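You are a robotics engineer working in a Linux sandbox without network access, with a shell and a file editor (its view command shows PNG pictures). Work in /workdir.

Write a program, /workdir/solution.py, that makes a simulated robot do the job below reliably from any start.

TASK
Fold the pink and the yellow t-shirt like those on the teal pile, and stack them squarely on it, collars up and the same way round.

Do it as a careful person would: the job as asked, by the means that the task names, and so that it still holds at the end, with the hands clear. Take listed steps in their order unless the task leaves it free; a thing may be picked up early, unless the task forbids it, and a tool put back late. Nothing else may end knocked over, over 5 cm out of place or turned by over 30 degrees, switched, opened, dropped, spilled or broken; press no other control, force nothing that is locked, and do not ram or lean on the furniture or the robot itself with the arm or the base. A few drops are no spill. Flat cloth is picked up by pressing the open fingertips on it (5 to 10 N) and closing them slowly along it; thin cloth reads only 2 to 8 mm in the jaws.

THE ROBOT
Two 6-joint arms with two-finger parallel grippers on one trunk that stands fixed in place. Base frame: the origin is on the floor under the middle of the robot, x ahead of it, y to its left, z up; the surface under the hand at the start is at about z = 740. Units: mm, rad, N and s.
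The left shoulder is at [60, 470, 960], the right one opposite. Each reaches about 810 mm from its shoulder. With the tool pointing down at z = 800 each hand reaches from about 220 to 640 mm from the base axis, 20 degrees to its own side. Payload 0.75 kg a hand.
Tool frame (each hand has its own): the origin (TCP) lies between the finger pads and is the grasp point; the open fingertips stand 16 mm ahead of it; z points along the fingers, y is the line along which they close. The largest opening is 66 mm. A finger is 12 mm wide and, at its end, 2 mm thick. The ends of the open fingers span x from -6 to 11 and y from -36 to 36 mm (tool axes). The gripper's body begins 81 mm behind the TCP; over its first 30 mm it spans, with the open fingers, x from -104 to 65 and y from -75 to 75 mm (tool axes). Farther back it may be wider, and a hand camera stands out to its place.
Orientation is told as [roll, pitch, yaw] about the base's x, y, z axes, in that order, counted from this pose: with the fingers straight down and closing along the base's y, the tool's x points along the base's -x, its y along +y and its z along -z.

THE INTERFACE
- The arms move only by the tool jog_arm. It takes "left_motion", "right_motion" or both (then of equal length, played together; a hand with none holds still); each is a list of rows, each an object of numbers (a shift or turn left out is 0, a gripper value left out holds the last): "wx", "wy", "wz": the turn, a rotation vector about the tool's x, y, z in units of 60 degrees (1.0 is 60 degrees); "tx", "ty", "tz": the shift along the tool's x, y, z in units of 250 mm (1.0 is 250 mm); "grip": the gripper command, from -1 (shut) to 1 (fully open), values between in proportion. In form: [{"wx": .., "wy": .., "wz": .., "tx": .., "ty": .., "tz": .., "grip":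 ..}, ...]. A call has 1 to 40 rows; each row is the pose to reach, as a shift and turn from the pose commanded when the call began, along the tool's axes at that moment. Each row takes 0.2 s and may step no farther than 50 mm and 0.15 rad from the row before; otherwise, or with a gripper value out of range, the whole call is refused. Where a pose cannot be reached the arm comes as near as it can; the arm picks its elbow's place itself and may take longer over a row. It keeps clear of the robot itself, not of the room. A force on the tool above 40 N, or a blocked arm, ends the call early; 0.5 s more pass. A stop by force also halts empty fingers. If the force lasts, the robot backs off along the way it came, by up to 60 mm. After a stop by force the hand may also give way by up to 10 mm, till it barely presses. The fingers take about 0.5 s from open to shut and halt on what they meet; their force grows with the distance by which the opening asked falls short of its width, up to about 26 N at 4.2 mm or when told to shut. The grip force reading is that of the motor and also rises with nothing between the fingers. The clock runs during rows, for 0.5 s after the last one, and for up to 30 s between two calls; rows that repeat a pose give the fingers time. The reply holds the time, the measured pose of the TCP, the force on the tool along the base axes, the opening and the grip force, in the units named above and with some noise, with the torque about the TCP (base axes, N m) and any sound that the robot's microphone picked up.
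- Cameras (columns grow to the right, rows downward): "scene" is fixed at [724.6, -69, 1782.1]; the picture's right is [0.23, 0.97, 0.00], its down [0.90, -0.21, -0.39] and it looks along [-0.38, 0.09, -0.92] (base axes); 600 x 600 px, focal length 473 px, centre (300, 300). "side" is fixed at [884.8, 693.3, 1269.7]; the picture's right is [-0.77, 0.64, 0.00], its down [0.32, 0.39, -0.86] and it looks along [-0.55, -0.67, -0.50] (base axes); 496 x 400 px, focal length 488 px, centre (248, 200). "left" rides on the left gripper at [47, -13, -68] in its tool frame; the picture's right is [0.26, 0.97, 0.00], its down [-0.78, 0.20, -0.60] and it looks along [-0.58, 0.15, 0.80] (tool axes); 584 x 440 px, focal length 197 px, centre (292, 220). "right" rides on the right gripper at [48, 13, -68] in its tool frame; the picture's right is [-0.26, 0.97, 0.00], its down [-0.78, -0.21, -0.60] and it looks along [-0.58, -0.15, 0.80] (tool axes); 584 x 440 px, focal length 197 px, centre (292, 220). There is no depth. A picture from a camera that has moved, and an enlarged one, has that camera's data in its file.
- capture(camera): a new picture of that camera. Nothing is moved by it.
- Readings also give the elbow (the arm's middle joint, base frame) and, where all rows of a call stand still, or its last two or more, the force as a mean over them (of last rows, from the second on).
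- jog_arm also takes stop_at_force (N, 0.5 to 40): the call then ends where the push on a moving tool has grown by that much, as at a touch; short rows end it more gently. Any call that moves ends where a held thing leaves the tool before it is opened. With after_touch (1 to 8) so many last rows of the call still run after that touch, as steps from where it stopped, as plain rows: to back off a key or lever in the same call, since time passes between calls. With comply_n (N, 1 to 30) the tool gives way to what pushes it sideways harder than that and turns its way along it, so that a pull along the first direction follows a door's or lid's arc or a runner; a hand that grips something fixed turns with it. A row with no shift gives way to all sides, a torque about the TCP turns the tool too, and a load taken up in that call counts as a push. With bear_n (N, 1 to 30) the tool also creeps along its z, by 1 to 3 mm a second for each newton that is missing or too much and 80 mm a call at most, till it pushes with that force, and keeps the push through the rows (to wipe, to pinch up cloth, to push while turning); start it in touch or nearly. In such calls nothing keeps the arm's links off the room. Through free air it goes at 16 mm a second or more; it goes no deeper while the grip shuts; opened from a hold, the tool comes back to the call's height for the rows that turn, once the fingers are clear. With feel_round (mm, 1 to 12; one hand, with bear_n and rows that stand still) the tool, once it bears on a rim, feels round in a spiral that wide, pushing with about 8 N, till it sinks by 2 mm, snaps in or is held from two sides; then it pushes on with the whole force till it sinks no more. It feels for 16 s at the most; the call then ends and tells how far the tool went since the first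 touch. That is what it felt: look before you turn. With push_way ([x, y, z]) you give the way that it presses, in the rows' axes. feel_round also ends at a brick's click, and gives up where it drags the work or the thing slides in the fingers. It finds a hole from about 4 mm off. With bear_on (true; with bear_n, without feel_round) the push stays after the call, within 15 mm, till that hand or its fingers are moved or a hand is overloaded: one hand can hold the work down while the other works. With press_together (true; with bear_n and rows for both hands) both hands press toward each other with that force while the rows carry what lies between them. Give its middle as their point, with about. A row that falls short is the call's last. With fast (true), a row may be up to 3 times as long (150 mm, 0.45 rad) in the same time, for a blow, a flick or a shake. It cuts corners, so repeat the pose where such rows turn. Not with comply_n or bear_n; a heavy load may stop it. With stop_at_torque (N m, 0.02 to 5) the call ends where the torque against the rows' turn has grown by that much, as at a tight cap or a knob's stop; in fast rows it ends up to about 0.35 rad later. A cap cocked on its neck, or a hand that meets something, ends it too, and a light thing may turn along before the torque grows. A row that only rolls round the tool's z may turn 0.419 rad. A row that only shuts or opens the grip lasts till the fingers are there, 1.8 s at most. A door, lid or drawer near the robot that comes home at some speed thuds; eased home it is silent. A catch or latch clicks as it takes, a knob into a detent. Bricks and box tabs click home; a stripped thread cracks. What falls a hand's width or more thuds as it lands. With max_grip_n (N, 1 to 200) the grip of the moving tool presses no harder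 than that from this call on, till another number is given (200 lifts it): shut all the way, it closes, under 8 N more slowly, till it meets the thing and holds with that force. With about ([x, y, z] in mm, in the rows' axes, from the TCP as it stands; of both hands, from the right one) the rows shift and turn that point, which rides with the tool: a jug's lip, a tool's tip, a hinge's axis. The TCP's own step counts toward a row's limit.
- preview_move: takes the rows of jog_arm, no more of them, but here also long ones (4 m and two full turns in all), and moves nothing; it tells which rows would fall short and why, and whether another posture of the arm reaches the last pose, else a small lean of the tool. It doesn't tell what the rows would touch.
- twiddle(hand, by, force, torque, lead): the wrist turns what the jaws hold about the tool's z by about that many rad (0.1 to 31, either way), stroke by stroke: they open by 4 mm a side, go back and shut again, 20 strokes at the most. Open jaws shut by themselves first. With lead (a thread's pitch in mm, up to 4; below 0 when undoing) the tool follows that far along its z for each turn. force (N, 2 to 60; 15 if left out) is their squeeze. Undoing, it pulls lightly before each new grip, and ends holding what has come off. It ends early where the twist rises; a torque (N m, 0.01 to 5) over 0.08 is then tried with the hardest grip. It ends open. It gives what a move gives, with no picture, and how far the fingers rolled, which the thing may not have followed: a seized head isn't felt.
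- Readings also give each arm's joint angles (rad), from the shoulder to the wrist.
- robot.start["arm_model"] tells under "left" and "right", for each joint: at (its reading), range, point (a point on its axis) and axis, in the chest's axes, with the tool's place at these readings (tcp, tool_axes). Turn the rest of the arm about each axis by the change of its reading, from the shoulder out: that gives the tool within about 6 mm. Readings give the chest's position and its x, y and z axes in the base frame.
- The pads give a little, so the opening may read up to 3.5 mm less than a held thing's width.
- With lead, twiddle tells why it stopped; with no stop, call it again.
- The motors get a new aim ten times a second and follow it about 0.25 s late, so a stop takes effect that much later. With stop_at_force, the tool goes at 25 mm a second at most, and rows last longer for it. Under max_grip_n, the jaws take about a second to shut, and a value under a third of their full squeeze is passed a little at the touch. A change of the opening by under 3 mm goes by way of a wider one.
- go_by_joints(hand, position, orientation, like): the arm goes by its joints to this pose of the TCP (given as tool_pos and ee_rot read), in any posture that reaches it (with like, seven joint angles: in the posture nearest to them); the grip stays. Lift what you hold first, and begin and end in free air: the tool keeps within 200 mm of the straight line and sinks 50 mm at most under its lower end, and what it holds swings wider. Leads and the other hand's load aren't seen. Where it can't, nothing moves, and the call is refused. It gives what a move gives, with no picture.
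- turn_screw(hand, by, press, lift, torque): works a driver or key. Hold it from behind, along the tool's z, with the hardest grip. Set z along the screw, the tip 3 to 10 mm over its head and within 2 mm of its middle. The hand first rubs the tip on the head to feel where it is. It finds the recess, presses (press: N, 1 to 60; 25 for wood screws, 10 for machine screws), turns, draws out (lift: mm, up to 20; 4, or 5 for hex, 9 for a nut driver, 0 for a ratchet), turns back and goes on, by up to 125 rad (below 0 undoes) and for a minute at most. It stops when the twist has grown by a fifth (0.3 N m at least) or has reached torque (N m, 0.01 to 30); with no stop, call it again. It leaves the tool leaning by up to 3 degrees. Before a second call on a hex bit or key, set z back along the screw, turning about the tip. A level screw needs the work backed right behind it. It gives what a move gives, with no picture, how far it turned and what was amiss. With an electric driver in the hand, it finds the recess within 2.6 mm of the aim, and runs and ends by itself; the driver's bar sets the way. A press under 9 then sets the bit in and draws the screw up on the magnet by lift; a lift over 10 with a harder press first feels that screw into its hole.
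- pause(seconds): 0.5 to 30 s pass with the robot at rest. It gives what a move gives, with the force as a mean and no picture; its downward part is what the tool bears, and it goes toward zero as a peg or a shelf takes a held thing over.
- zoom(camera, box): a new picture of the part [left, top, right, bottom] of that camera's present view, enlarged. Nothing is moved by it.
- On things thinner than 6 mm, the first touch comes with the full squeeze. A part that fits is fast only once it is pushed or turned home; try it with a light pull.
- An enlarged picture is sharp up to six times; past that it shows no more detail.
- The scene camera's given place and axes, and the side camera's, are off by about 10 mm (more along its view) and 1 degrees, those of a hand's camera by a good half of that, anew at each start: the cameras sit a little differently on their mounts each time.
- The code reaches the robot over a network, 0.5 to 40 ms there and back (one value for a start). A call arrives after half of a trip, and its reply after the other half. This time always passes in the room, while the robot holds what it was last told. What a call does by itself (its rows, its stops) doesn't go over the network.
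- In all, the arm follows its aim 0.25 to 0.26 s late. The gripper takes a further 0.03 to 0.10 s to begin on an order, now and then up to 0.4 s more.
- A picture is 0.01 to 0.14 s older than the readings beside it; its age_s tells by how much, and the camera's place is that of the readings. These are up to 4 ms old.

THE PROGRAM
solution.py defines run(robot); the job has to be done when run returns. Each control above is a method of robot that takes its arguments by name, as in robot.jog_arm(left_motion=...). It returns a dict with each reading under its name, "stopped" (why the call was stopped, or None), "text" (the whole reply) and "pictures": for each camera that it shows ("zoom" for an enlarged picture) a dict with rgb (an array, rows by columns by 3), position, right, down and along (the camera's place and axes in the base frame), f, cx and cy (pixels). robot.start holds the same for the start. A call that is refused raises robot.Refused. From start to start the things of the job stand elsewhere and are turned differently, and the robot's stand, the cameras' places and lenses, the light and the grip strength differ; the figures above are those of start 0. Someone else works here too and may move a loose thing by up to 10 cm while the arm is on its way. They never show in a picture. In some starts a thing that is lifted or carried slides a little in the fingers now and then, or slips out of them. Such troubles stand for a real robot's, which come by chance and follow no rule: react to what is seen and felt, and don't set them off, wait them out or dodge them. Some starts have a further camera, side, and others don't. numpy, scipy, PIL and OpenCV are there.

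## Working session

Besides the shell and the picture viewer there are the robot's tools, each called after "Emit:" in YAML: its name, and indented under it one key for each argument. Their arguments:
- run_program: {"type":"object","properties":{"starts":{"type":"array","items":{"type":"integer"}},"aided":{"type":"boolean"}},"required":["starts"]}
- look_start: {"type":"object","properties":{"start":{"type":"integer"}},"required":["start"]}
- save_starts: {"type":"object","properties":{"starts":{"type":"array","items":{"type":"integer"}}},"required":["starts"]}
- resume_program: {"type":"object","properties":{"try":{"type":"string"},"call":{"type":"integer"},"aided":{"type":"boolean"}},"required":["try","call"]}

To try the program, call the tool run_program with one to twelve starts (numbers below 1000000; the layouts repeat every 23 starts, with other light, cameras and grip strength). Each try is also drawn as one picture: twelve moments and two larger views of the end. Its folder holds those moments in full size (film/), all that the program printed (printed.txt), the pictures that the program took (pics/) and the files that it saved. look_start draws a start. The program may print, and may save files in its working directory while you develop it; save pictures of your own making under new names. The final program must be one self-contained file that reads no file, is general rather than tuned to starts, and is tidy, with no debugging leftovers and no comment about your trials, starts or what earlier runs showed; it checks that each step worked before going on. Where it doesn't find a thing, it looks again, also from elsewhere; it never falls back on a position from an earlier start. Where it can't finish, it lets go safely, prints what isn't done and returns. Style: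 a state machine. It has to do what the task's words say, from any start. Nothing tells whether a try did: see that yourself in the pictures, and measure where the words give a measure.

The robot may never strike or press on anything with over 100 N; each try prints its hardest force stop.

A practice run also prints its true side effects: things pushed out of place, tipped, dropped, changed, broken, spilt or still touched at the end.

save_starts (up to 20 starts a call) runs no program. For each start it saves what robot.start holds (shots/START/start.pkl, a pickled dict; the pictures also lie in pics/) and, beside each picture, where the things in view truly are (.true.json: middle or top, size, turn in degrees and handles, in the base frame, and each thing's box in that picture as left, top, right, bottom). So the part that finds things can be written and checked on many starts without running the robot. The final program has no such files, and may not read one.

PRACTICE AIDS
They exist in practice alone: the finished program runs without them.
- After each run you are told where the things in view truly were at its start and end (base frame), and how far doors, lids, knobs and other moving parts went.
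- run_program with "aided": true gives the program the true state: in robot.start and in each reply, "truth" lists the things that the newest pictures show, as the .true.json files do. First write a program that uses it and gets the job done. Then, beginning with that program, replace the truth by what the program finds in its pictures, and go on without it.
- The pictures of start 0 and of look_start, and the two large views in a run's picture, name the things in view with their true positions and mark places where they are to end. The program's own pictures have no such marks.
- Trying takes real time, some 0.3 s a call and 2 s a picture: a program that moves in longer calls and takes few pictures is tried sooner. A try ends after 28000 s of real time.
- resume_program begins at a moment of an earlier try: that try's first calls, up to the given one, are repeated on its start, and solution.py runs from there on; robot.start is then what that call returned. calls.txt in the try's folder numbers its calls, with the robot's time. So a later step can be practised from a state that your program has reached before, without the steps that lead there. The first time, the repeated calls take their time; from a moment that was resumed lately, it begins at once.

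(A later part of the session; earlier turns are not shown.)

```bash
cd /workdir && wc src/*.py && cat src/a_motion.py
```

```text
  411  2167 17856 src/a_motion.py
  319  1910 16112 src/b_vision.py
  808  4917 42082 src/c_job.py
 1538  8994 76050 total
"""Fold the pink and the yellow t-shirt and stack them on the teal pile.

Each shirt is shaken out, laid flat across the table, folded in from both sides
and halved. The pile is then slid to where both hands reach it, the folded
shirts are turned over onto it, and it is slid back to its place.
Lengths are in mm, angles in degrees, and heights count from the table top.
"""
import re
from collections import Counter, namedtuple

import cv2
import numpy as np
from scipy import ndimage
from scipy.optimize import least_squares
from scipy.spatial import cKDTree
from scipy.spatial.transform import Rotation, Slerp

LEFT, RIGHT = HANDS = ('left', 'right')
SIDE = {LEFT: 1, RIGHT: -1}
OTHER = {LEFT: RIGHT, RIGHT: LEFT}
TABLE_Z = 740.


class Mishap(Exception):
    """A step did not go as planned."""


class Moved(Mishap):
    """Someone else has moved the thing that the hand was going for."""


class Stopped(Mishap):
    """The robot ended a move early; if a force did it, rows are those that had been begun."""

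    def __init__(self, reason, rows):
        super().__init__(f'a move ended early: {reason}')
        self.rows = rows


def vec(*values):
    return np.array(values, float)


def norm(v):
    return np.linalg.norm(v, axis=-1)


def unit(v):
    return v / (norm(v) + 1e-9)


def toward(angle):
    return vec(np.cos(np.radians(angle)), np.sin(np.radians(angle)))


def angle_of(v):
    return np.degrees(np.arctan2(v[1], v[0]))


def wrap(angle, period=360):
    return (angle + period / 2) % period - period / 2


# ---------------------------------------------------------------- kinematics

SHOULDER = {LEFT: vec(60, 470, 960), RIGHT: vec(60, -470, 960)}
UPPER_ARM, FOREARM, HAND, FINGERTIP, ELBOW_OFFSET = 305.9, 300., 200., 16., 0.1974
SWINGS, TILTS = (a.ravel() for a in np.meshgrid(np.arange(-90, 91, 2.), np.arange(-30, 120, 1.)))
LEANS = np.radians(sorted(np.arange(-90, 110, .5), key=abs))


class Pose(namedtuple('Pose', 'tcp axes')):
    def shifted(self, x=0., y=0., z=0.):
        return Pose(self.tcp + vec(x, y, z), self.axes)

    def rolled(self, angle):
        return Pose(self.tcp, self.axes @ Rotation.from_euler('z', -angle, degrees=True).as_matrix())

    @property
    def tip(self):
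        return self.tcp + self.axes @ vec(2.5, 0, FINGERTIP)

    @property
    def lowest(self):
        return self.tip[2] - 8.5 * abs(self.axes[2, 0])


def forearm(hand, wrist, slack=0.):
    """Whether the wrist is in reach, the arm's bearing and the forearm's angle from straight up (rad)."""
    w = wrist - SHOULDER[hand]
    radius = np.hypot(w[..., 0], w[..., 1]) + slack
    span, slope = np.hypot(radius, w[..., 2]), np.arctan2(radius, w[..., 2])

    def corner(near, far):
        return np.arccos(np.clip((near ** 2 + span ** 2 - far ** 2) / (2 * near * span), -1, 1))

    in_reach = (span < 597) & (slope - corner(UPPER_ARM, FOREARM) - ELBOW_OFFSET < 1.2)
    return in_reach, np.arctan2(w[..., 1], w[..., 0]), slope + corner(FOREARM, UPPER_ARM)


def feasible(hand, tcp, fingers, slack=0.):
    """Whether the arm gets there with its wrist neither straight nor bent too far."""
    in_reach, bearing, slope = forearm(hand, tcp - fingers * HAND, slack)
    outward = fingers[..., 0] * np.cos(bearing) + fingers[..., 1] * np.sin(bearing)
    inward = SIDE[hand] * (fingers[..., 0] * np.sin(bearing) - fingers[..., 1] * np.cos(bearing))
    bend = outward * np.cos(slope) - fingers[..., 2] * np.sin(slope)
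    ahead = outward * np.sin(slope) + fingers[..., 2] * np.cos(slope)
    return in_reach & (bend + 3 * np.maximum(0, inward - .15) > .17) & (ahead > -.487)


def pointing(heading, tilt):
    heading, tilt = np.broadcast_arrays(np.radians(heading), np.radians(tilt))
    return np.stack([np.sin(tilt) * np.cos(heading), np.sin(tilt) * np.sin(heading), -np.cos(tilt)], -1)


def tool_axes(heading, tilt, roll=0.):
    return Rotation.from_euler('ZYZ', [heading, -tilt, roll], degrees=True).as_matrix() @ np.diag([-1., 1., -1.])


def steepest(height):
    """The tilt at which the gripper's body still clears the table."""
    return np.interp(height, [2, 40, 120], [52, 72, 120])


def reach(height):
    """How far from its shoulder a hand's fingertips get at this height."""
    fingers = pointing(0, np.arange(30, steepest(height) + 1, 2.))
    radii = np.arange(450, 820, 2.)
    tips = vec(*SHOULDER[LEFT][:2], TABLE_Z + height) + radii[:, None, None] * vec(1, 0, 0)
    return radii[feasible(LEFT, tips - FINGERTIP * fingers, fingers, 6).any(1)].max(initial=450)


def overreach(hand, xy, height=0.):
    return norm(xy - SHOULDER[hand][:2]) - reach(height)


def farthest_x(hand, y, height):
    return SHOULDER[hand][0] + np.sqrt(max(0, reach(height) ** 2 - (y - SHOULDER[hand][1]) ** 2))


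def drawn_in(hand, xy):
    """The place on the table, brought toward the robot if the hand does not reach it."""
    return vec(min(xy[0], farthest_x(hand, xy[1], 0) + 8), xy[1])


def crossing(x, height=0.):
    """How far a hand gets past the robot's middle at this x."""
    return np.sqrt(max(0, reach(height) ** 2 - (x - SHOULDER[LEFT][0]) ** 2)) - SHOULDER[LEFT][1]


def radial(hand, xy):
    return angle_of(vec(*xy) - SHOULDER[hand][:2])


def at(hand, xy, height, heading=None, tilt=0., roll=0., gap=0.):
    """The feasible pose nearest to the wish, with the lowest corner of the fingertips at xy and height.

    The fingers lean by tilt toward heading (outward from the shoulder if None); gap is the jaws' opening.
    """
    xy = vec(*xy)
    xy -= max(0, overreach(hand, xy, height)) * toward(radial(hand, xy))
    headings = (radial(hand, xy) if heading is None else heading) + SWINGS
    tip, fingers = vec(*xy, TABLE_Z + height), pointing(headings, TILTS)
    allowed = feasible(hand, tip - FINGERTIP * fingers, fingers, 3) & (TILTS <= steepest(height) + 1)
    best = np.where(allowed, 2 * SWINGS ** 2 + (TILTS - tilt) ** 2, np.inf).argmin()
    if not allowed[best]:
        raise Mishap(f'the {hand} hand does not reach {tip.round()}')
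    if abs(roll) > 165:
        _, bearing, slope = forearm(hand, tip - (HAND + FINGERTIP) * fingers[best])
        hinge = unit(np.cross(pointing(np.degrees(bearing), 180 - np.degrees(slope)), fingers[best]))
        limit = 168 + np.degrees(np.arccos(np.clip(hinge @ tool_axes(headings[best], TILTS[best])[:, 1], -1, 1)))
        roll = np.clip(roll, -limit, limit)
    axes = tool_axes(headings[best], TILTS[best], roll)
    low = np.clip(-4 * axes[2], -1, 1)
    return Pose(tip - axes @ vec(2.5 + 8.5 * low[0], gap / 2 * low[1], FINGERTIP), axes)


def with_joints_turned(hand, pose, turns):
    """The pose that results when the arm's first five joints are turned by these angles."""
    shoulder, wrist = SHOULDER[hand], pose.tcp - HAND * pose.axes[:, 2]
    bearing, slope = np.degrees(forearm(hand, wrist)[1:])
    along, level = pointing(bearing, 180 - slope), pointing(bearing + 90, 90)
    points = shoulder, shoulder, wrist - FOREARM * along, wrist, wrist
    axes = np.stack([vec(0, 0, 1), level, level, along, unit(np.cross(along, pose.axes[:, 2]))])
    for point, turn in zip(points[::-1], Rotation.from_rotvec(axes * np.radians(turns)[:, None]).as_matrix()[::-1]):
        pose = Pose(point + turn @ (pose.tcp - point), turn @ pose.axes)
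    return pose


def leaned(hand, tcp, axes):
    """The axes, leaned outward or inward by as little as makes the pose feasible."""
    if feasible(hand, tcp, axes[:, 2]):
        return axes
    turns = Rotation.from_rotvec(LEANS[:, None] * vec(*toward(radial(hand, tcp[:2]) - 90), 0))
    return turns[int(feasible(hand, tcp, turns.apply(axes[:, 2])).argmax())].as_matrix() @ axes


# -------------------------------------------------------------------- motion

SHUT, AJAR, OPEN = -1., -.3, 1.
HELD_WIDTH, TWO_LAYERS, BOTH_HALVES = .6, 1.5, 5.4
SLOW_STEP = 40.
SHORTFALL = r'(left|right) hand out of reach\D*(\d+)(?:.*?short by ([\d.]+) mm and ([\d.]+) rad)?'
Leg = namedtuple('Leg', 'poses grip step rows', defaults=(None, 70., 1))


def raised(poses, z):
    return {hand: pose.shifted(z=z) for hand, pose in poses.items()}


def pressing(hand, xy, top, share, *posture):
    """The pose at which the soft arm presses with about share times 10 N on a thing this high, without skidding."""
    radius = norm(xy - SHOULDER[hand][:2])
    back, down = (share * np.interp(radius, [330, 520, 700], way) for way in ([4, 6, 15], [4, 10, 19]))
    return at(hand, xy - back * toward(radial(hand, xy)), top - down, *posture)


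def rest(rows):
    return Leg({}, rows=rows)


def aside(*hands):
    """A leg that clears the view of the table's middle."""
    return Leg({h: at(h, (330, 480 * SIDE[h]), 245) for h in hands}, step=120)


def parked(*hands):
    """A leg that clears the view of the whole table."""
    return Leg({h: at(h, (200, 760 * SIDE[h]), 295) for h in hands}, step=120)


def sides(frame, along, half, height, tilt, roll, gap=0., grip=None, step=50., rows=1):
    """A leg with the hands pointing at each other from both sides of the frame's first axis."""
    return Leg({h: at(h, frame.point(along, half * SIDE[h]), height, frame.angle - 85 * SIDE[h], tilt, roll * SIDE[h], gap)
                for h in HANDS}, grip, step, rows)


class Arms:
    def __init__(self, robot):
        self.robot = robot
        self.reply = robot.start
        self.offsets = {h: np.zeros(5) for h in HANDS}      # by how much each joint stands off its reading
        self.sent = {h: self.read(h) for h in HANDS}        # the last commanded poses, as the robot reckons them
        self.aim = dict(self.sent)                          # and as they truly are
        self.adrift = set()                                 # hands whose commanded pose is known only roughly

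    def read(self, hand):
        turn = Rotation.from_euler('xyz', self.reply[f'{hand}_ee_rot']).as_matrix()
        return Pose(vec(*self.reply[f'{hand}_tool_pos']), turn @ tool_axes(0, 0))

    def measured(self, hand):
        return with_joints_turned(hand, self.read(hand), self.offsets[hand])

    def set_offsets(self, offsets):
        self.offsets = offsets
        self.aim = {h: with_joints_turned(h, self.sent[h], offsets[h]) for h in HANDS}

    def camera_error(self, hand):
        """By how much the hand's camera is shifted and turned from where it is read."""
        read, true = self.read(hand), self.measured(hand)
        shift = true.tcp - read.tcp + (true.axes - read.axes) @ vec(48, -13 * SIDE[hand], -68)
        return np.r_[shift, np.degrees(Rotation.from_matrix(true.axes @ read.axes.T).as_rotvec())]

    def lag(self, hand):
        return self.measured(hand).tcp - self.aim[hand].tcp

    def height(self, hand):
        return self.aim[hand].tip[2] - TABLE_Z

    def joints(self, hand):
        return self.reply[f'{hand}_joint angles']

    def span(self):
        return norm(self.measured(LEFT).tip - self.measured(RIGHT).tip)

    def support(self, hand):
        return self.reply[f'{hand}_contact_force'][2]

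    def opening(self, hand):
        return self.reply[f'{hand}_gripper_width']

    def holds(self, hand):
        return HELD_WIDTH < self.opening(hand) < 19

    def holding(self):
        return [h for h in HANDS if self.holds(h)]

    def require_hold(self, *hands):
        for hand in hands:
            if not self.holds(hand):
                raise Mishap(f'the {hand} hand has lost the cloth')

    def rows(self, legs):
        """Cut the legs into rows: each is the number of its leg and a pose for every hand that the legs move."""
        here = {h: self.aim[h] for h in HANDS if any(h in leg.poses for leg in legs)}
        rows, fine = [], np.linspace(0, 1, 31)
        for number, leg in enumerate(legs):
            goal, turns, cost = {**here, **leg.poses}, {}, np.full(30, 1e-6)
            for h in here:
                way = goal[h].tcp - here[h].tcp
                plain = Slerp([0, 1], Rotation.from_matrix([here[h].axes, goal[h].axes]))(fine).as_matrix()
                turns[h] = Rotation.from_matrix(
                    [plain[0]] + [leaned(h, here[h].tcp + k * way, a) for k, a in zip(fine[1:], plain[1:])])
                turning = (turns[h][1:] * turns[h][:-1].inv()).magnitude() / (.35 if leg.step > 90 else .28)
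                cost = np.maximum(cost, np.maximum(norm(way) / 30 / leg.step, turning))
            total = np.r_[0, np.cumsum(cost)]
            count = int(max(leg.rows, np.ceil(total[-1])))
            shares = np.interp(np.linspace(0, total[-1], count + 1)[1:], total, fine)
            axes = {h: Slerp(fine, turns[h])(shares).as_matrix() for h in here}
            rows += [(number, {h: Pose(here[h].tcp + k * (goal[h].tcp - here[h].tcp), axes[h][i]) for h in here})
                     for i, k in enumerate(shares)]
            here = rows[-1][1]
        return rows

    def uncorrected(self, hand, pose):
        return with_joints_turned(hand, pose, -self.offsets[hand])

    def encode(self, hand, pose, leg):
        (origin, axes), pose = self.sent[hand], self.uncorrected(hand, pose)
        shift = axes.T @ (pose.tcp - origin) / 250
        turn = Rotation.from_matrix(axes.T @ pose.axes).as_rotvec() / (np.pi / 3)
        row = dict(zip(('tx', 'ty', 'tz', 'wx', 'wy', 'wz'), map(float, (*shift, *turn))))
        return {**row, 'grip': float(leg.grip)} if hand in leg.poses and leg.grip is not None else row

    def go_by_joints(self, hand, pose, like):
        """Bring a hand to this pose by its joints, which also fixes its commanded pose."""
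        sent = self.uncorrected(hand, pose)
        turn = Rotation.from_matrix(sent.axes @ tool_axes(0, 0).T).as_euler('xyz')
        try:
            self.reply = self.robot.go_by_joints(hand=hand, position=sent.tcp.tolist(), orientation=turn.tolist(),
                                                 like=[float(angle) for angle in like])
        except self.robot.Refused:
            return
        self.aim[hand], self.sent[hand] = pose, sent
        self.adrift.discard(hand)
        if self.reply['stopped']:
            self.lose_track(*HANDS)

    def lose_track(self, *hands):
        self.adrift.update(hands)
        for hand in hands:
            self.aim[hand], self.sent[hand] = self.measured(hand), self.read(hand)

    def play(self, legs, rows):
        """Send the rows; gives how many of them were done, which is fewer if one lay a little out of reach."""
        motions = {f'{h}_motion': [self.encode(h, poses[h], legs[number]) for number, poses in rows] for h in rows[0][1]}
        try:
            self.reply = self.robot.jog_arm(fast=True, **motions)
        except self.robot.Refused as refusal:
            raise Mishap(f'a move was refused: {refusal}') from refusal
        stopped = self.reply['stopped']
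        if stopped:
            self.lose_track(*HANDS)
            row = re.search(r'row (\d+).*force', stopped)
            raise Stopped(stopped, rows[:int(row[1])] if row else [])
        short = re.findall(SHORTFALL, self.reply['text'])
        done = min([len(rows), *(int(row) for _, row, _, _ in short)])
        for hand, pose in rows[done - 1][1].items():
            self.aim[hand], self.sent[hand] = pose, self.uncorrected(hand, pose)
        self.lose_track(*(hand for hand, *_ in short))
        if any(not mm or float(mm) > 22 or float(rad) > .3 for _, _, mm, rad in short):
            raise Mishap('a pose is out of reach')
        return done

    def move(self, *legs):
        """Play the legs. Speed alone can trip the force limit, so a fast leg that is stopped goes on slowly."""
        for hand in [h for h in HANDS if h in self.adrift and not self.holds(h) and self.height(h) > 150]:
            self.go_by_joints(hand, self.aim[hand], self.joints(hand))
        rows = self.rows(legs)
        try:
            while rows:
                done = self.play(legs, rows[:40])
                fell_short, rows = done < len(rows[:40]), rows[done:]
                if fell_short:
                    number, poses = rows[0]
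                    rows[:1] = [(number, bridge) for _, bridge in self.rows([Leg(poses, step=legs[number].step)])]
        except Stopped as stop:
            begun = [number for number, _ in stop.rows if legs[number].poses]
            if not begun or legs[begun[-1]].step <= SLOW_STEP:
                raise
            self.move(*(leg._replace(step=min(leg.step, SLOW_STEP)) for leg in legs[begun[-1]:]))

    def unwind(self):
        """Open, lift and roll back each hand that is rolled over."""
        wound = [h for h in HANDS if abs(self.joints(h)[4] + self.joints(h)[6]) > 2.4 or abs(self.joints(h)[4]) > 2.4]
        if wound:
            try:
                self.move(*(Leg({h: self.aim[h].shifted(y=out * SIDE[h], z=up) for h in wound}, 0., SLOW_STEP, 3)
                            for out, up in ((0, 3), (60, 100))))
            finally:
                for h in wound:
                    self.go_by_joints(h, aside(h).poses[h], (0, 0, 0, 1.7, 0, 1.4, 0))

    def let_go(self, *hands):
        """Open the hands and lift them; cloth that is still found between the fingers is shaken off."""
        poses = {h: self.aim[h] for h in hands}
        loosen = [Leg(raised(poses, 1), AJAR), Leg(raised(poses, 20), AJAR, rows=2), Leg(raised(poses, 45), .2)]
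        for _ in range(3):
            self.move(*loosen, Leg(raised(poses, 100)), Leg(raised(poses, 101), SHUT))
            poses = {h: pose for h, pose in poses.items() if self.holds(h)}
            if not poses:
                return
            loosen = [Leg({h: pose.shifted(*shift) for h, pose in poses.items()}, OPEN, step=140)
                      for shift in [(0, 0, 100), (40, 0, 30), (-20, 30, 110), (0, -40, 30), (0, 0, 110), (0, 0, 20)]]
        raise Mishap('the cloth clings to the fingers')

    def release(self, *hands):
        self.let_go(*hands)
        self.move(aside(*hands))
```

```bash
cd /workdir && cat src/b_vision.py
```

```text
# -------------------------------------------------------------------- vision

MAP_ORIGIN, MAP_CELL, MAP_SIZE = vec(100, -850), 2., (475, 850)
PILE_LENGTH, PILE_WIDTH, PILE_HEIGHT = 212., 180., 42.


def seam(*corners):
    """Points 8 mm apart along a line on the flat shirt, each as (down from the collar, across from the middle)."""
    corners = np.array(corners, float)
    run = np.r_[0, np.cumsum(norm(np.diff(corners, axis=0)))]
    return np.stack([np.interp(np.arange(0, run[-1], 8), run, values) for values in corners.T], -1)


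HEM_LINES = [seam((330, -156), (427, -155), (427, 155), (330, 156))]
SIDE_LINES = [seam((427, 0), (427, 155), (210, 158)),                                       # hem and side seam
              seam((45, 145), (25, 100), (15, 72), (9, 62), (0, 52), (6, 40), (12, 10))]    # shoulder and collar
CORNER_LINES = [seam((427, 0), (427, 155), (272, 157))]
SLEEVE_LINES = [seam((104, 244), (66, 187), (37, 128)), seam((104, 244), (186, 200), (183, 180))]


class Frame(namedtuple('Frame', 'origin angle hand', defaults=(1,))):
    """Axes on the table: the first points along angle, the second to its left, or its right with hand -1."""

    @property
    def axes(self):
        return np.stack([toward(self.angle), self.hand * toward(self.angle + 90)])

    def point(self, along, across):
        return self.origin + np.stack(np.broadcast_arrays(along, across), -1) @ self.axes

    def local(self, points):
        return (points - self.origin) @ self.axes.T


Box = namedtuple('Box', 'frame length width')


def projection(picture):
    """The matrix that takes a point of the base frame to a pixel."""
    lens = np.array([[picture['f'], 0, picture['cx']], [0, picture['f'], picture['cy']], [0, 0, 1]])
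    turn = np.stack([picture['right'], picture['down'], picture['along']])
    return lens @ np.c_[turn, -turn @ picture['position']]


def pixel(picture, point):
    u, v, depth = projection(picture) @ vec(*point, 1)
    return vec(u, v) / depth


def remounted(picture, error):
    """The picture with its camera shifted and turned by the six parts of the error."""
    turn = Rotation.from_rotvec(np.radians(error[3:])).as_matrix()
    return {**picture, 'position': picture['position'] + error[:3],
            **{axis: turn @ picture[axis] for axis in ('right', 'down', 'along')}}


def from_above(picture, height):
    """The picture as a map of the level plane at this height."""
    x, y = MAP_ORIGIN
    plane = np.array([[MAP_CELL, 0, x], [0, MAP_CELL, y], [0, 0, TABLE_Z + height], [0, 0, 1]])
    rgb = cv2.GaussianBlur(np.maximum(picture['rgb'], 1).astype(np.uint8), (3, 3), .8)
    return cv2.warpPerspective(rgb, projection(picture) @ plane, MAP_SIZE,
                               flags=cv2.INTER_LINEAR | cv2.WARP_INVERSE_MAP)


def chroma(rgb):
    return -np.diff(np.log(rgb.astype(np.float32) + 4), axis=-1)


def cells(points):
    column, row = np.moveaxis(np.rint((points - MAP_ORIGIN) / MAP_CELL).astype(int), -1, 0)
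    return row.clip(0, MAP_SIZE[1] - 1), column.clip(0, MAP_SIZE[0] - 1)


def points_of(mask):
    return np.argwhere(mask)[:, ::-1] * MAP_CELL + MAP_ORIGIN


def grid(first, second):
    return np.stack(np.meshgrid(first, second, indexing='ij'), -1)


def disc(radius):
    return cv2.getStructuringElement(cv2.MORPH_ELLIPSE, (2 * int(radius / MAP_CELL) + 1,) * 2)


def opened(mask, radius):
    return cv2.morphologyEx(mask.astype(np.uint8), cv2.MORPH_OPEN, disc(radius))


class Patch:
    """The cloth of one colour, seen from above."""

    def __init__(self, colour, height, camera, coloured, hidden):
        self.colour, self.height, self.camera = colour, height, camera
        contours, _ = cv2.findContours(cv2.morphologyEx(coloured, cv2.MORPH_CLOSE, disc(6)),
                                       cv2.RETR_EXTERNAL, cv2.CHAIN_APPROX_NONE)
        contour = max(contours, key=cv2.contourArea)
        self.mask = cv2.fillPoly(np.zeros_like(coloured), [contour], 1)
        self.outline = contour[:, 0] * MAP_CELL + MAP_ORIGIN
        self.hidden = cv2.dilate(hidden, disc(8)) > 0
        self.edges = self.outline[~self.hidden[cells(self.outline)]]
        self.points = points_of(self.mask)
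        self.middle = self.points.mean(0)
        self.area = len(self.points) * MAP_CELL ** 2
        within, without = (cv2.distanceTransform(mask, cv2.DIST_L2, 5) for mask in (self.mask, 1 - self.mask))
        self.depth = (within - without) * MAP_CELL
        self.printed = np.zeros_like(coloured)      # where it shows the white print
        self.creases = 0.                           # the share of it that lies in the shadow of creases

    def inside(self, point, depth, jaw=vec(0, 0)):
        """The point nearest to the given one that lies this deep in the cloth, as do those at jaw to either side."""
        room = np.min([self.depth[cells(self.points + k * jaw)] + 10 * abs(k) for k in (-1, 0, 1)], axis=0)
        deep = self.points[room >= min(depth, room.max())]
        return deep[norm(deep - point).argmin()]

    def corner(self, frame, way, among=True):
        """The point of the outline that lies farthest this way in the frame."""
        return self.outline[np.where(among, frame.local(self.outline) @ way, -np.inf).argmax()]

    def extent(self, frame, axis, position, band=8):
        """Where the cloth begins and ends along one axis of the frame, at a position on the other."""
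        local = frame.local(self.points)
        distance = np.abs(local[:, 1 - axis] - position)
        values = local[distance < distance.min() + band, axis]
        return values.min(), values.max()

    def box(self, angle):
        """The rectangle that the cloth fills, its length taken along the side nearest to angle."""
        centre, _, turn = cv2.minAreaRect(self.outline.astype(np.float32))
        start = Frame(vec(*centre), angle + wrap(turn - angle, 90))

        def misfit(q):
            return (np.abs(Frame(q[:2], q[2]).local(self.outline)) - q[3:] / 2).max(1)

        size = np.ptp(start.local(self.outline), axis=0) - 10
        q = least_squares(misfit, [*centre, start.angle, *size], loss='soft_l1', f_scale=3).x
        return Box(Frame(q[:2], q[2]), *q[3:])

    def top_of_pile(self, size):
        """The frame of a folded shirt of this size, along it toward the collar; a part of it in view is enough."""
        if len(self.edges) < 60:
            raise Mishap('too little of the pile is in view')
        shrink = (self.colour == 'teal') * (PILE_HEIGHT - 8) / (self.camera[2] - TABLE_Z)       # its sides show as well
        half = size / 2

        def misfit(q):
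            frame = Frame(q[:2], q[2])
            below, local = frame.local(self.camera[:2]), frame.local(self.edges)
            high, low = half + shrink * np.maximum(0, below - half), -half + shrink * np.minimum(0, below + half)
            return np.maximum(local - high, low - local).max(1)

        corner = vec(self.edges[:, 0].min() + half[0], self.edges[:, 1].max() - half[1])
        q = least_squares(misfit, [*corner, 0], loss='cauchy', f_scale=8).x
        return Frame(q[:2], q[2])

    def find(self, lines, anchor, hand, angles):
        """Lay lines of the flat shirt on the outline; gives the shirt's frame and the share of each line that fits."""
        line, starts = np.concatenate(lines), []
        inner = line + 25 * (vec(150, 0) - line) / norm(vec(150, 0) - line)[:, None]
        for angle in angles:
            turned = Frame(vec(0, 0), angle, hand)
            origins = self.outline[::2, None] - turned.point(*anchor)
            on, beside = (self.depth[cells(origins + turned.point(*points.T))] for points in (line, inner))
            cost = (np.minimum(np.abs(on), 20) + 20 * (beside < 0)).mean(1)
            starts.append((cost.min(), *origins[cost.argmin(), 0], angle))

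        def misfit(q, points=line):
            places = (Frame(q[:2], q[2], hand).point(*points.T) - MAP_ORIGIN) / MAP_CELL
            return ndimage.map_coordinates(self.depth, places.T[::-1], order=1, output=float, mode='nearest')

        q = least_squares(misfit, min(starts)[1:], loss='cauchy', f_scale=6, x_scale=[1, 1, .3]).x
        return Frame(q[:2], q[2], hand), [np.interp(np.abs(misfit(q, part)), [7, 20], [1, 0]).mean() for part in lines]

    def far_side(self, at_hem):
        """Fit the far half of a shirt that lies across the table, its hem likely on this side if one is given."""
        def merit(found):
            along, across = found[0].local(self.outline).T
            spilt = (along < -20) | (along > 450) | (across > np.where(along < 215, 265, 178))
            return vec(.65, .35) @ found[1] - spilt.mean() - .15 * found[0].hand * SIDE.get(at_hem, 0)

        return max((self.find(SIDE_LINES, (427, 140), hand, np.arange(-33, 34, 3) - 90 * hand) for hand in (1, -1)),
                   key=merit)

    def far_hem(self):
        """The shirt's frame if its hem is the far edge, or None."""
        frame, fits = self.find(HEM_LINES, (427, 140), 1, np.arange(-36, 37, 3))
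        return frame if fits[0] > .9 and not self.hidden[cells(frame.point(427, vec(-150, 150)))].any() else None

    def far_corner(self):
        """The place of a hem corner that points away from the robot, or None."""
        frame, fits = self.find(CORNER_LINES, (427, 140), 1, np.arange(-78, -11, 3))
        corner = frame.point(427, 155)
        return corner if fits[0] > .9 and corner[0] > self.outline[:, 0].max() - 25 else None

    def far_sleeve(self):
        """The shirt's frame as given by a sleeve that sticks out from the far edge, or None."""
        for hand in (1, -1):
            frame, fits = self.find(SLEEVE_LINES, (98, 235), hand, 180 + hand * np.arange(-10, 111, 4))
            armpit, cuff = cells(frame.point(205, 180)), cells(frame.point(104, 244))
            if min(fits) > .85 and self.depth[armpit] < -5 and not (self.hidden[armpit] or self.hidden[cuff]):
                return frame
        return None

    def print_share(self, frame, along, across):
        """How much of this part of the cloth shows the white print."""
        return self.printed[cells(frame.point(*grid(np.arange(*along, 2), np.arange(*across, 2)).T))].mean()


class Eyes:
    """A camera that looks down on the table."""

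    def __init__(self, robot, camera, error):
        self.robot, self.camera, self.error = robot, camera, error
        self.whole = None                               # its last whole picture
        self.tone, self.brightness = vec(0, 0), 0.      # how it shows the bare table

    def capture(self):
        self.whole = remounted(self.robot.capture(camera=self.camera)['pictures'][self.camera], self.error)
        return self.whole

    def zoom(self, xy, size):
        u, v, depth = projection(self.whole) @ vec(*xy, TABLE_Z, 1)
        rows, columns = self.whole['rgb'].shape[:2]
        half = int(min(size / 2 * self.whole['f'] / depth, rows / 2, columns / 2))
        u, v = int(np.clip(u / depth, half, columns - half)), int(np.clip(v / depth, half, rows - half))
        reply = self.robot.zoom(camera=self.camera, box=[u - half, v - half, u + half, v + half])
        return remounted(reply['pictures']['zoom'], self.error)

    def learn_table(self, xy):
        """Learn the table's colour from the area round xy."""
        top = from_above(self.capture(), 0)[cells(xy + grid(np.arange(-155, 155, 6), np.arange(-250, 250, 6)))]
        top = top[top[..., 1] >= .75 * np.percentile(top[..., 1], 75)]
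        self.tone, self.brightness = np.median(chroma(top), 0), np.median(top[:, 1])

    def table_edge(self):
        """The x of the table's near edge."""
        self.learn_table(vec(625, 0))
        xs = np.arange(130, 560, 2.)
        profile = np.median(from_above(self.whole, 0)[cells(grid(xs, np.arange(-110, 110, 2)))], axis=1)
        unlike = 3 * norm(chroma(profile) - self.tone) + np.abs(np.log((profile[:, 1] + 4) / self.brightness))
        step = np.minimum(unlike[:-6], .8) - unlike[6:]
        beyond = np.maximum.accumulate(unlike[::-1])[::-1][6:]
        return xs[3:-3][(step - beyond).argmax()]

    def patch(self, picture, colour, height):
        view = from_above(picture, height)
        red, yellow = np.moveaxis(chroma(view) - self.tone, -1, 0)
        strength = {'yellow': np.where(red > -.15, yellow / .64, 0),
                    'pink': np.where((red > .08) & (yellow < .05), (red - yellow) / .66, 0),
                    'teal': -red / .85}[colour]
        strength = strength * np.interp(view[..., 1], [240, 252], [1, 2])       # glare washes colours out
        lit = view.max(-1) > .27 * self.brightness
        sure = opened((strength > .3) & lit, 8) > 0
        if sure.sum() * MAP_CELL ** 2 < 2500:
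            return None
        level = min(1, np.percentile(strength[sure], 35))
        coloured = opened((strength > .45 * level) & lit, 4)
        dark = view.max(-1) < np.where(yellow < -.1, .8, .45) * self.brightness        # the arms are black and grey
        patch = Patch(colour, height, picture['position'], coloured, opened(dark & (coloured == 0), 6))
        patch.printed = (strength < .55 * level) & (view[..., 1] > .8 * self.brightness) & (patch.depth > 4)
        shade = cv2.GaussianBlur(view[..., 0].astype(np.float32), (0, 0), .7)
        grooves, inner = shade < .88 * cv2.morphologyEx(shade, cv2.MORPH_CLOSE, disc(14)), patch.depth > 14
        patch.creases = (grooves & inner).sum() / max(1, inner.sum())
        return patch

    def look(self, colour, height=4.):
        """The cloth of this colour, from an enlarged picture, or None."""
        rough = self.patch(self.capture(), colour, height)
        if rough is None:
            return None
        low, high = rough.outline.min(0), rough.outline.max(0)
        return self.patch(self.zoom((low + high) / 2, norm(high - low) + 100), colour, height)

    def require_unmoved(self, patch):
        now = self.patch(self.capture(), patch.colour, patch.height)
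        if now and (cv2.dilate(patch.mask | patch.hidden, disc(10))[cells(now.points)] == 0).sum() > 350:
            raise Moved(f'the {patch.colour} cloth has been moved')

    def fingertip(self, picture, pose):
        """The pixel at which the picture shows the tips of shut fingers, or None."""
        tip = pose.tip
        sight = tip - picture['position']
        forward = unit((pose.axes[:, 2] - sight * pose.axes[2, 2] / sight[2])[:2])
        view = from_above(picture, tip[2] - TABLE_Z)
        black = (view.max(-1) < .5 * self.brightness) & (np.ptp(view, axis=-1) < .25 * view.max(-1) + 4)
        around = cv2.circle(np.zeros(black.shape, np.uint8), [int(i) for i in cells(tip[:2])[::-1]], 35, 1, -1)
        parts, count = ndimage.label(black & (around > 0))
        if not count:
            return None
        dark = points_of(parts == 1 + np.bincount(parts.ravel())[1:].argmax())
        ahead = dark @ forward
        end = dark[ahead > ahead.max() - 6]
        if len(dark) < 100 or norm(np.ptp(end, axis=0)) > 26 or norm(end - tip[:2]).max() > 67:
            return None
        return pixel(picture, vec(*(end.mean(0) + 4 * forward), tip[2]))


def fit_errors(sightings, touches):
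    """The joint offsets and the camera error that best explain where fingertips were seen and met the table."""
    usual = vec(*[1.1, .6, .6, 2.7, 2.7] * 2, 7, 7, 15, .7, .7, .7)

    def split(q):
        return dict(zip(HANDS, (q * usual)[:10].reshape(2, 5))), (q * usual)[10:]

    def misfit(q, tolerance):
        offsets, error = split(q)
        seen = [(pixel(remounted(picture, error), with_joints_turned(h, pose, offsets[h]).tip) - spot) * 900 / picture['f']
                for h, pose, picture, spot in sightings]
        felt = [with_joints_turned(h, pose, offsets[h]).lowest - TABLE_Z for h, pose in touches]
        misses = [vec(1.5 * miss) for miss in felt] + seen
        return np.concatenate([1.5 * q, *(miss / (1 + (norm(miss) / tolerance) ** 2) ** .4 for miss in misses)])

    q = np.zeros(16)
    for tolerance in 12, 4:
        q = least_squares(misfit, q, args=(tolerance,), ftol=1e-3).x
    return split(q)
```

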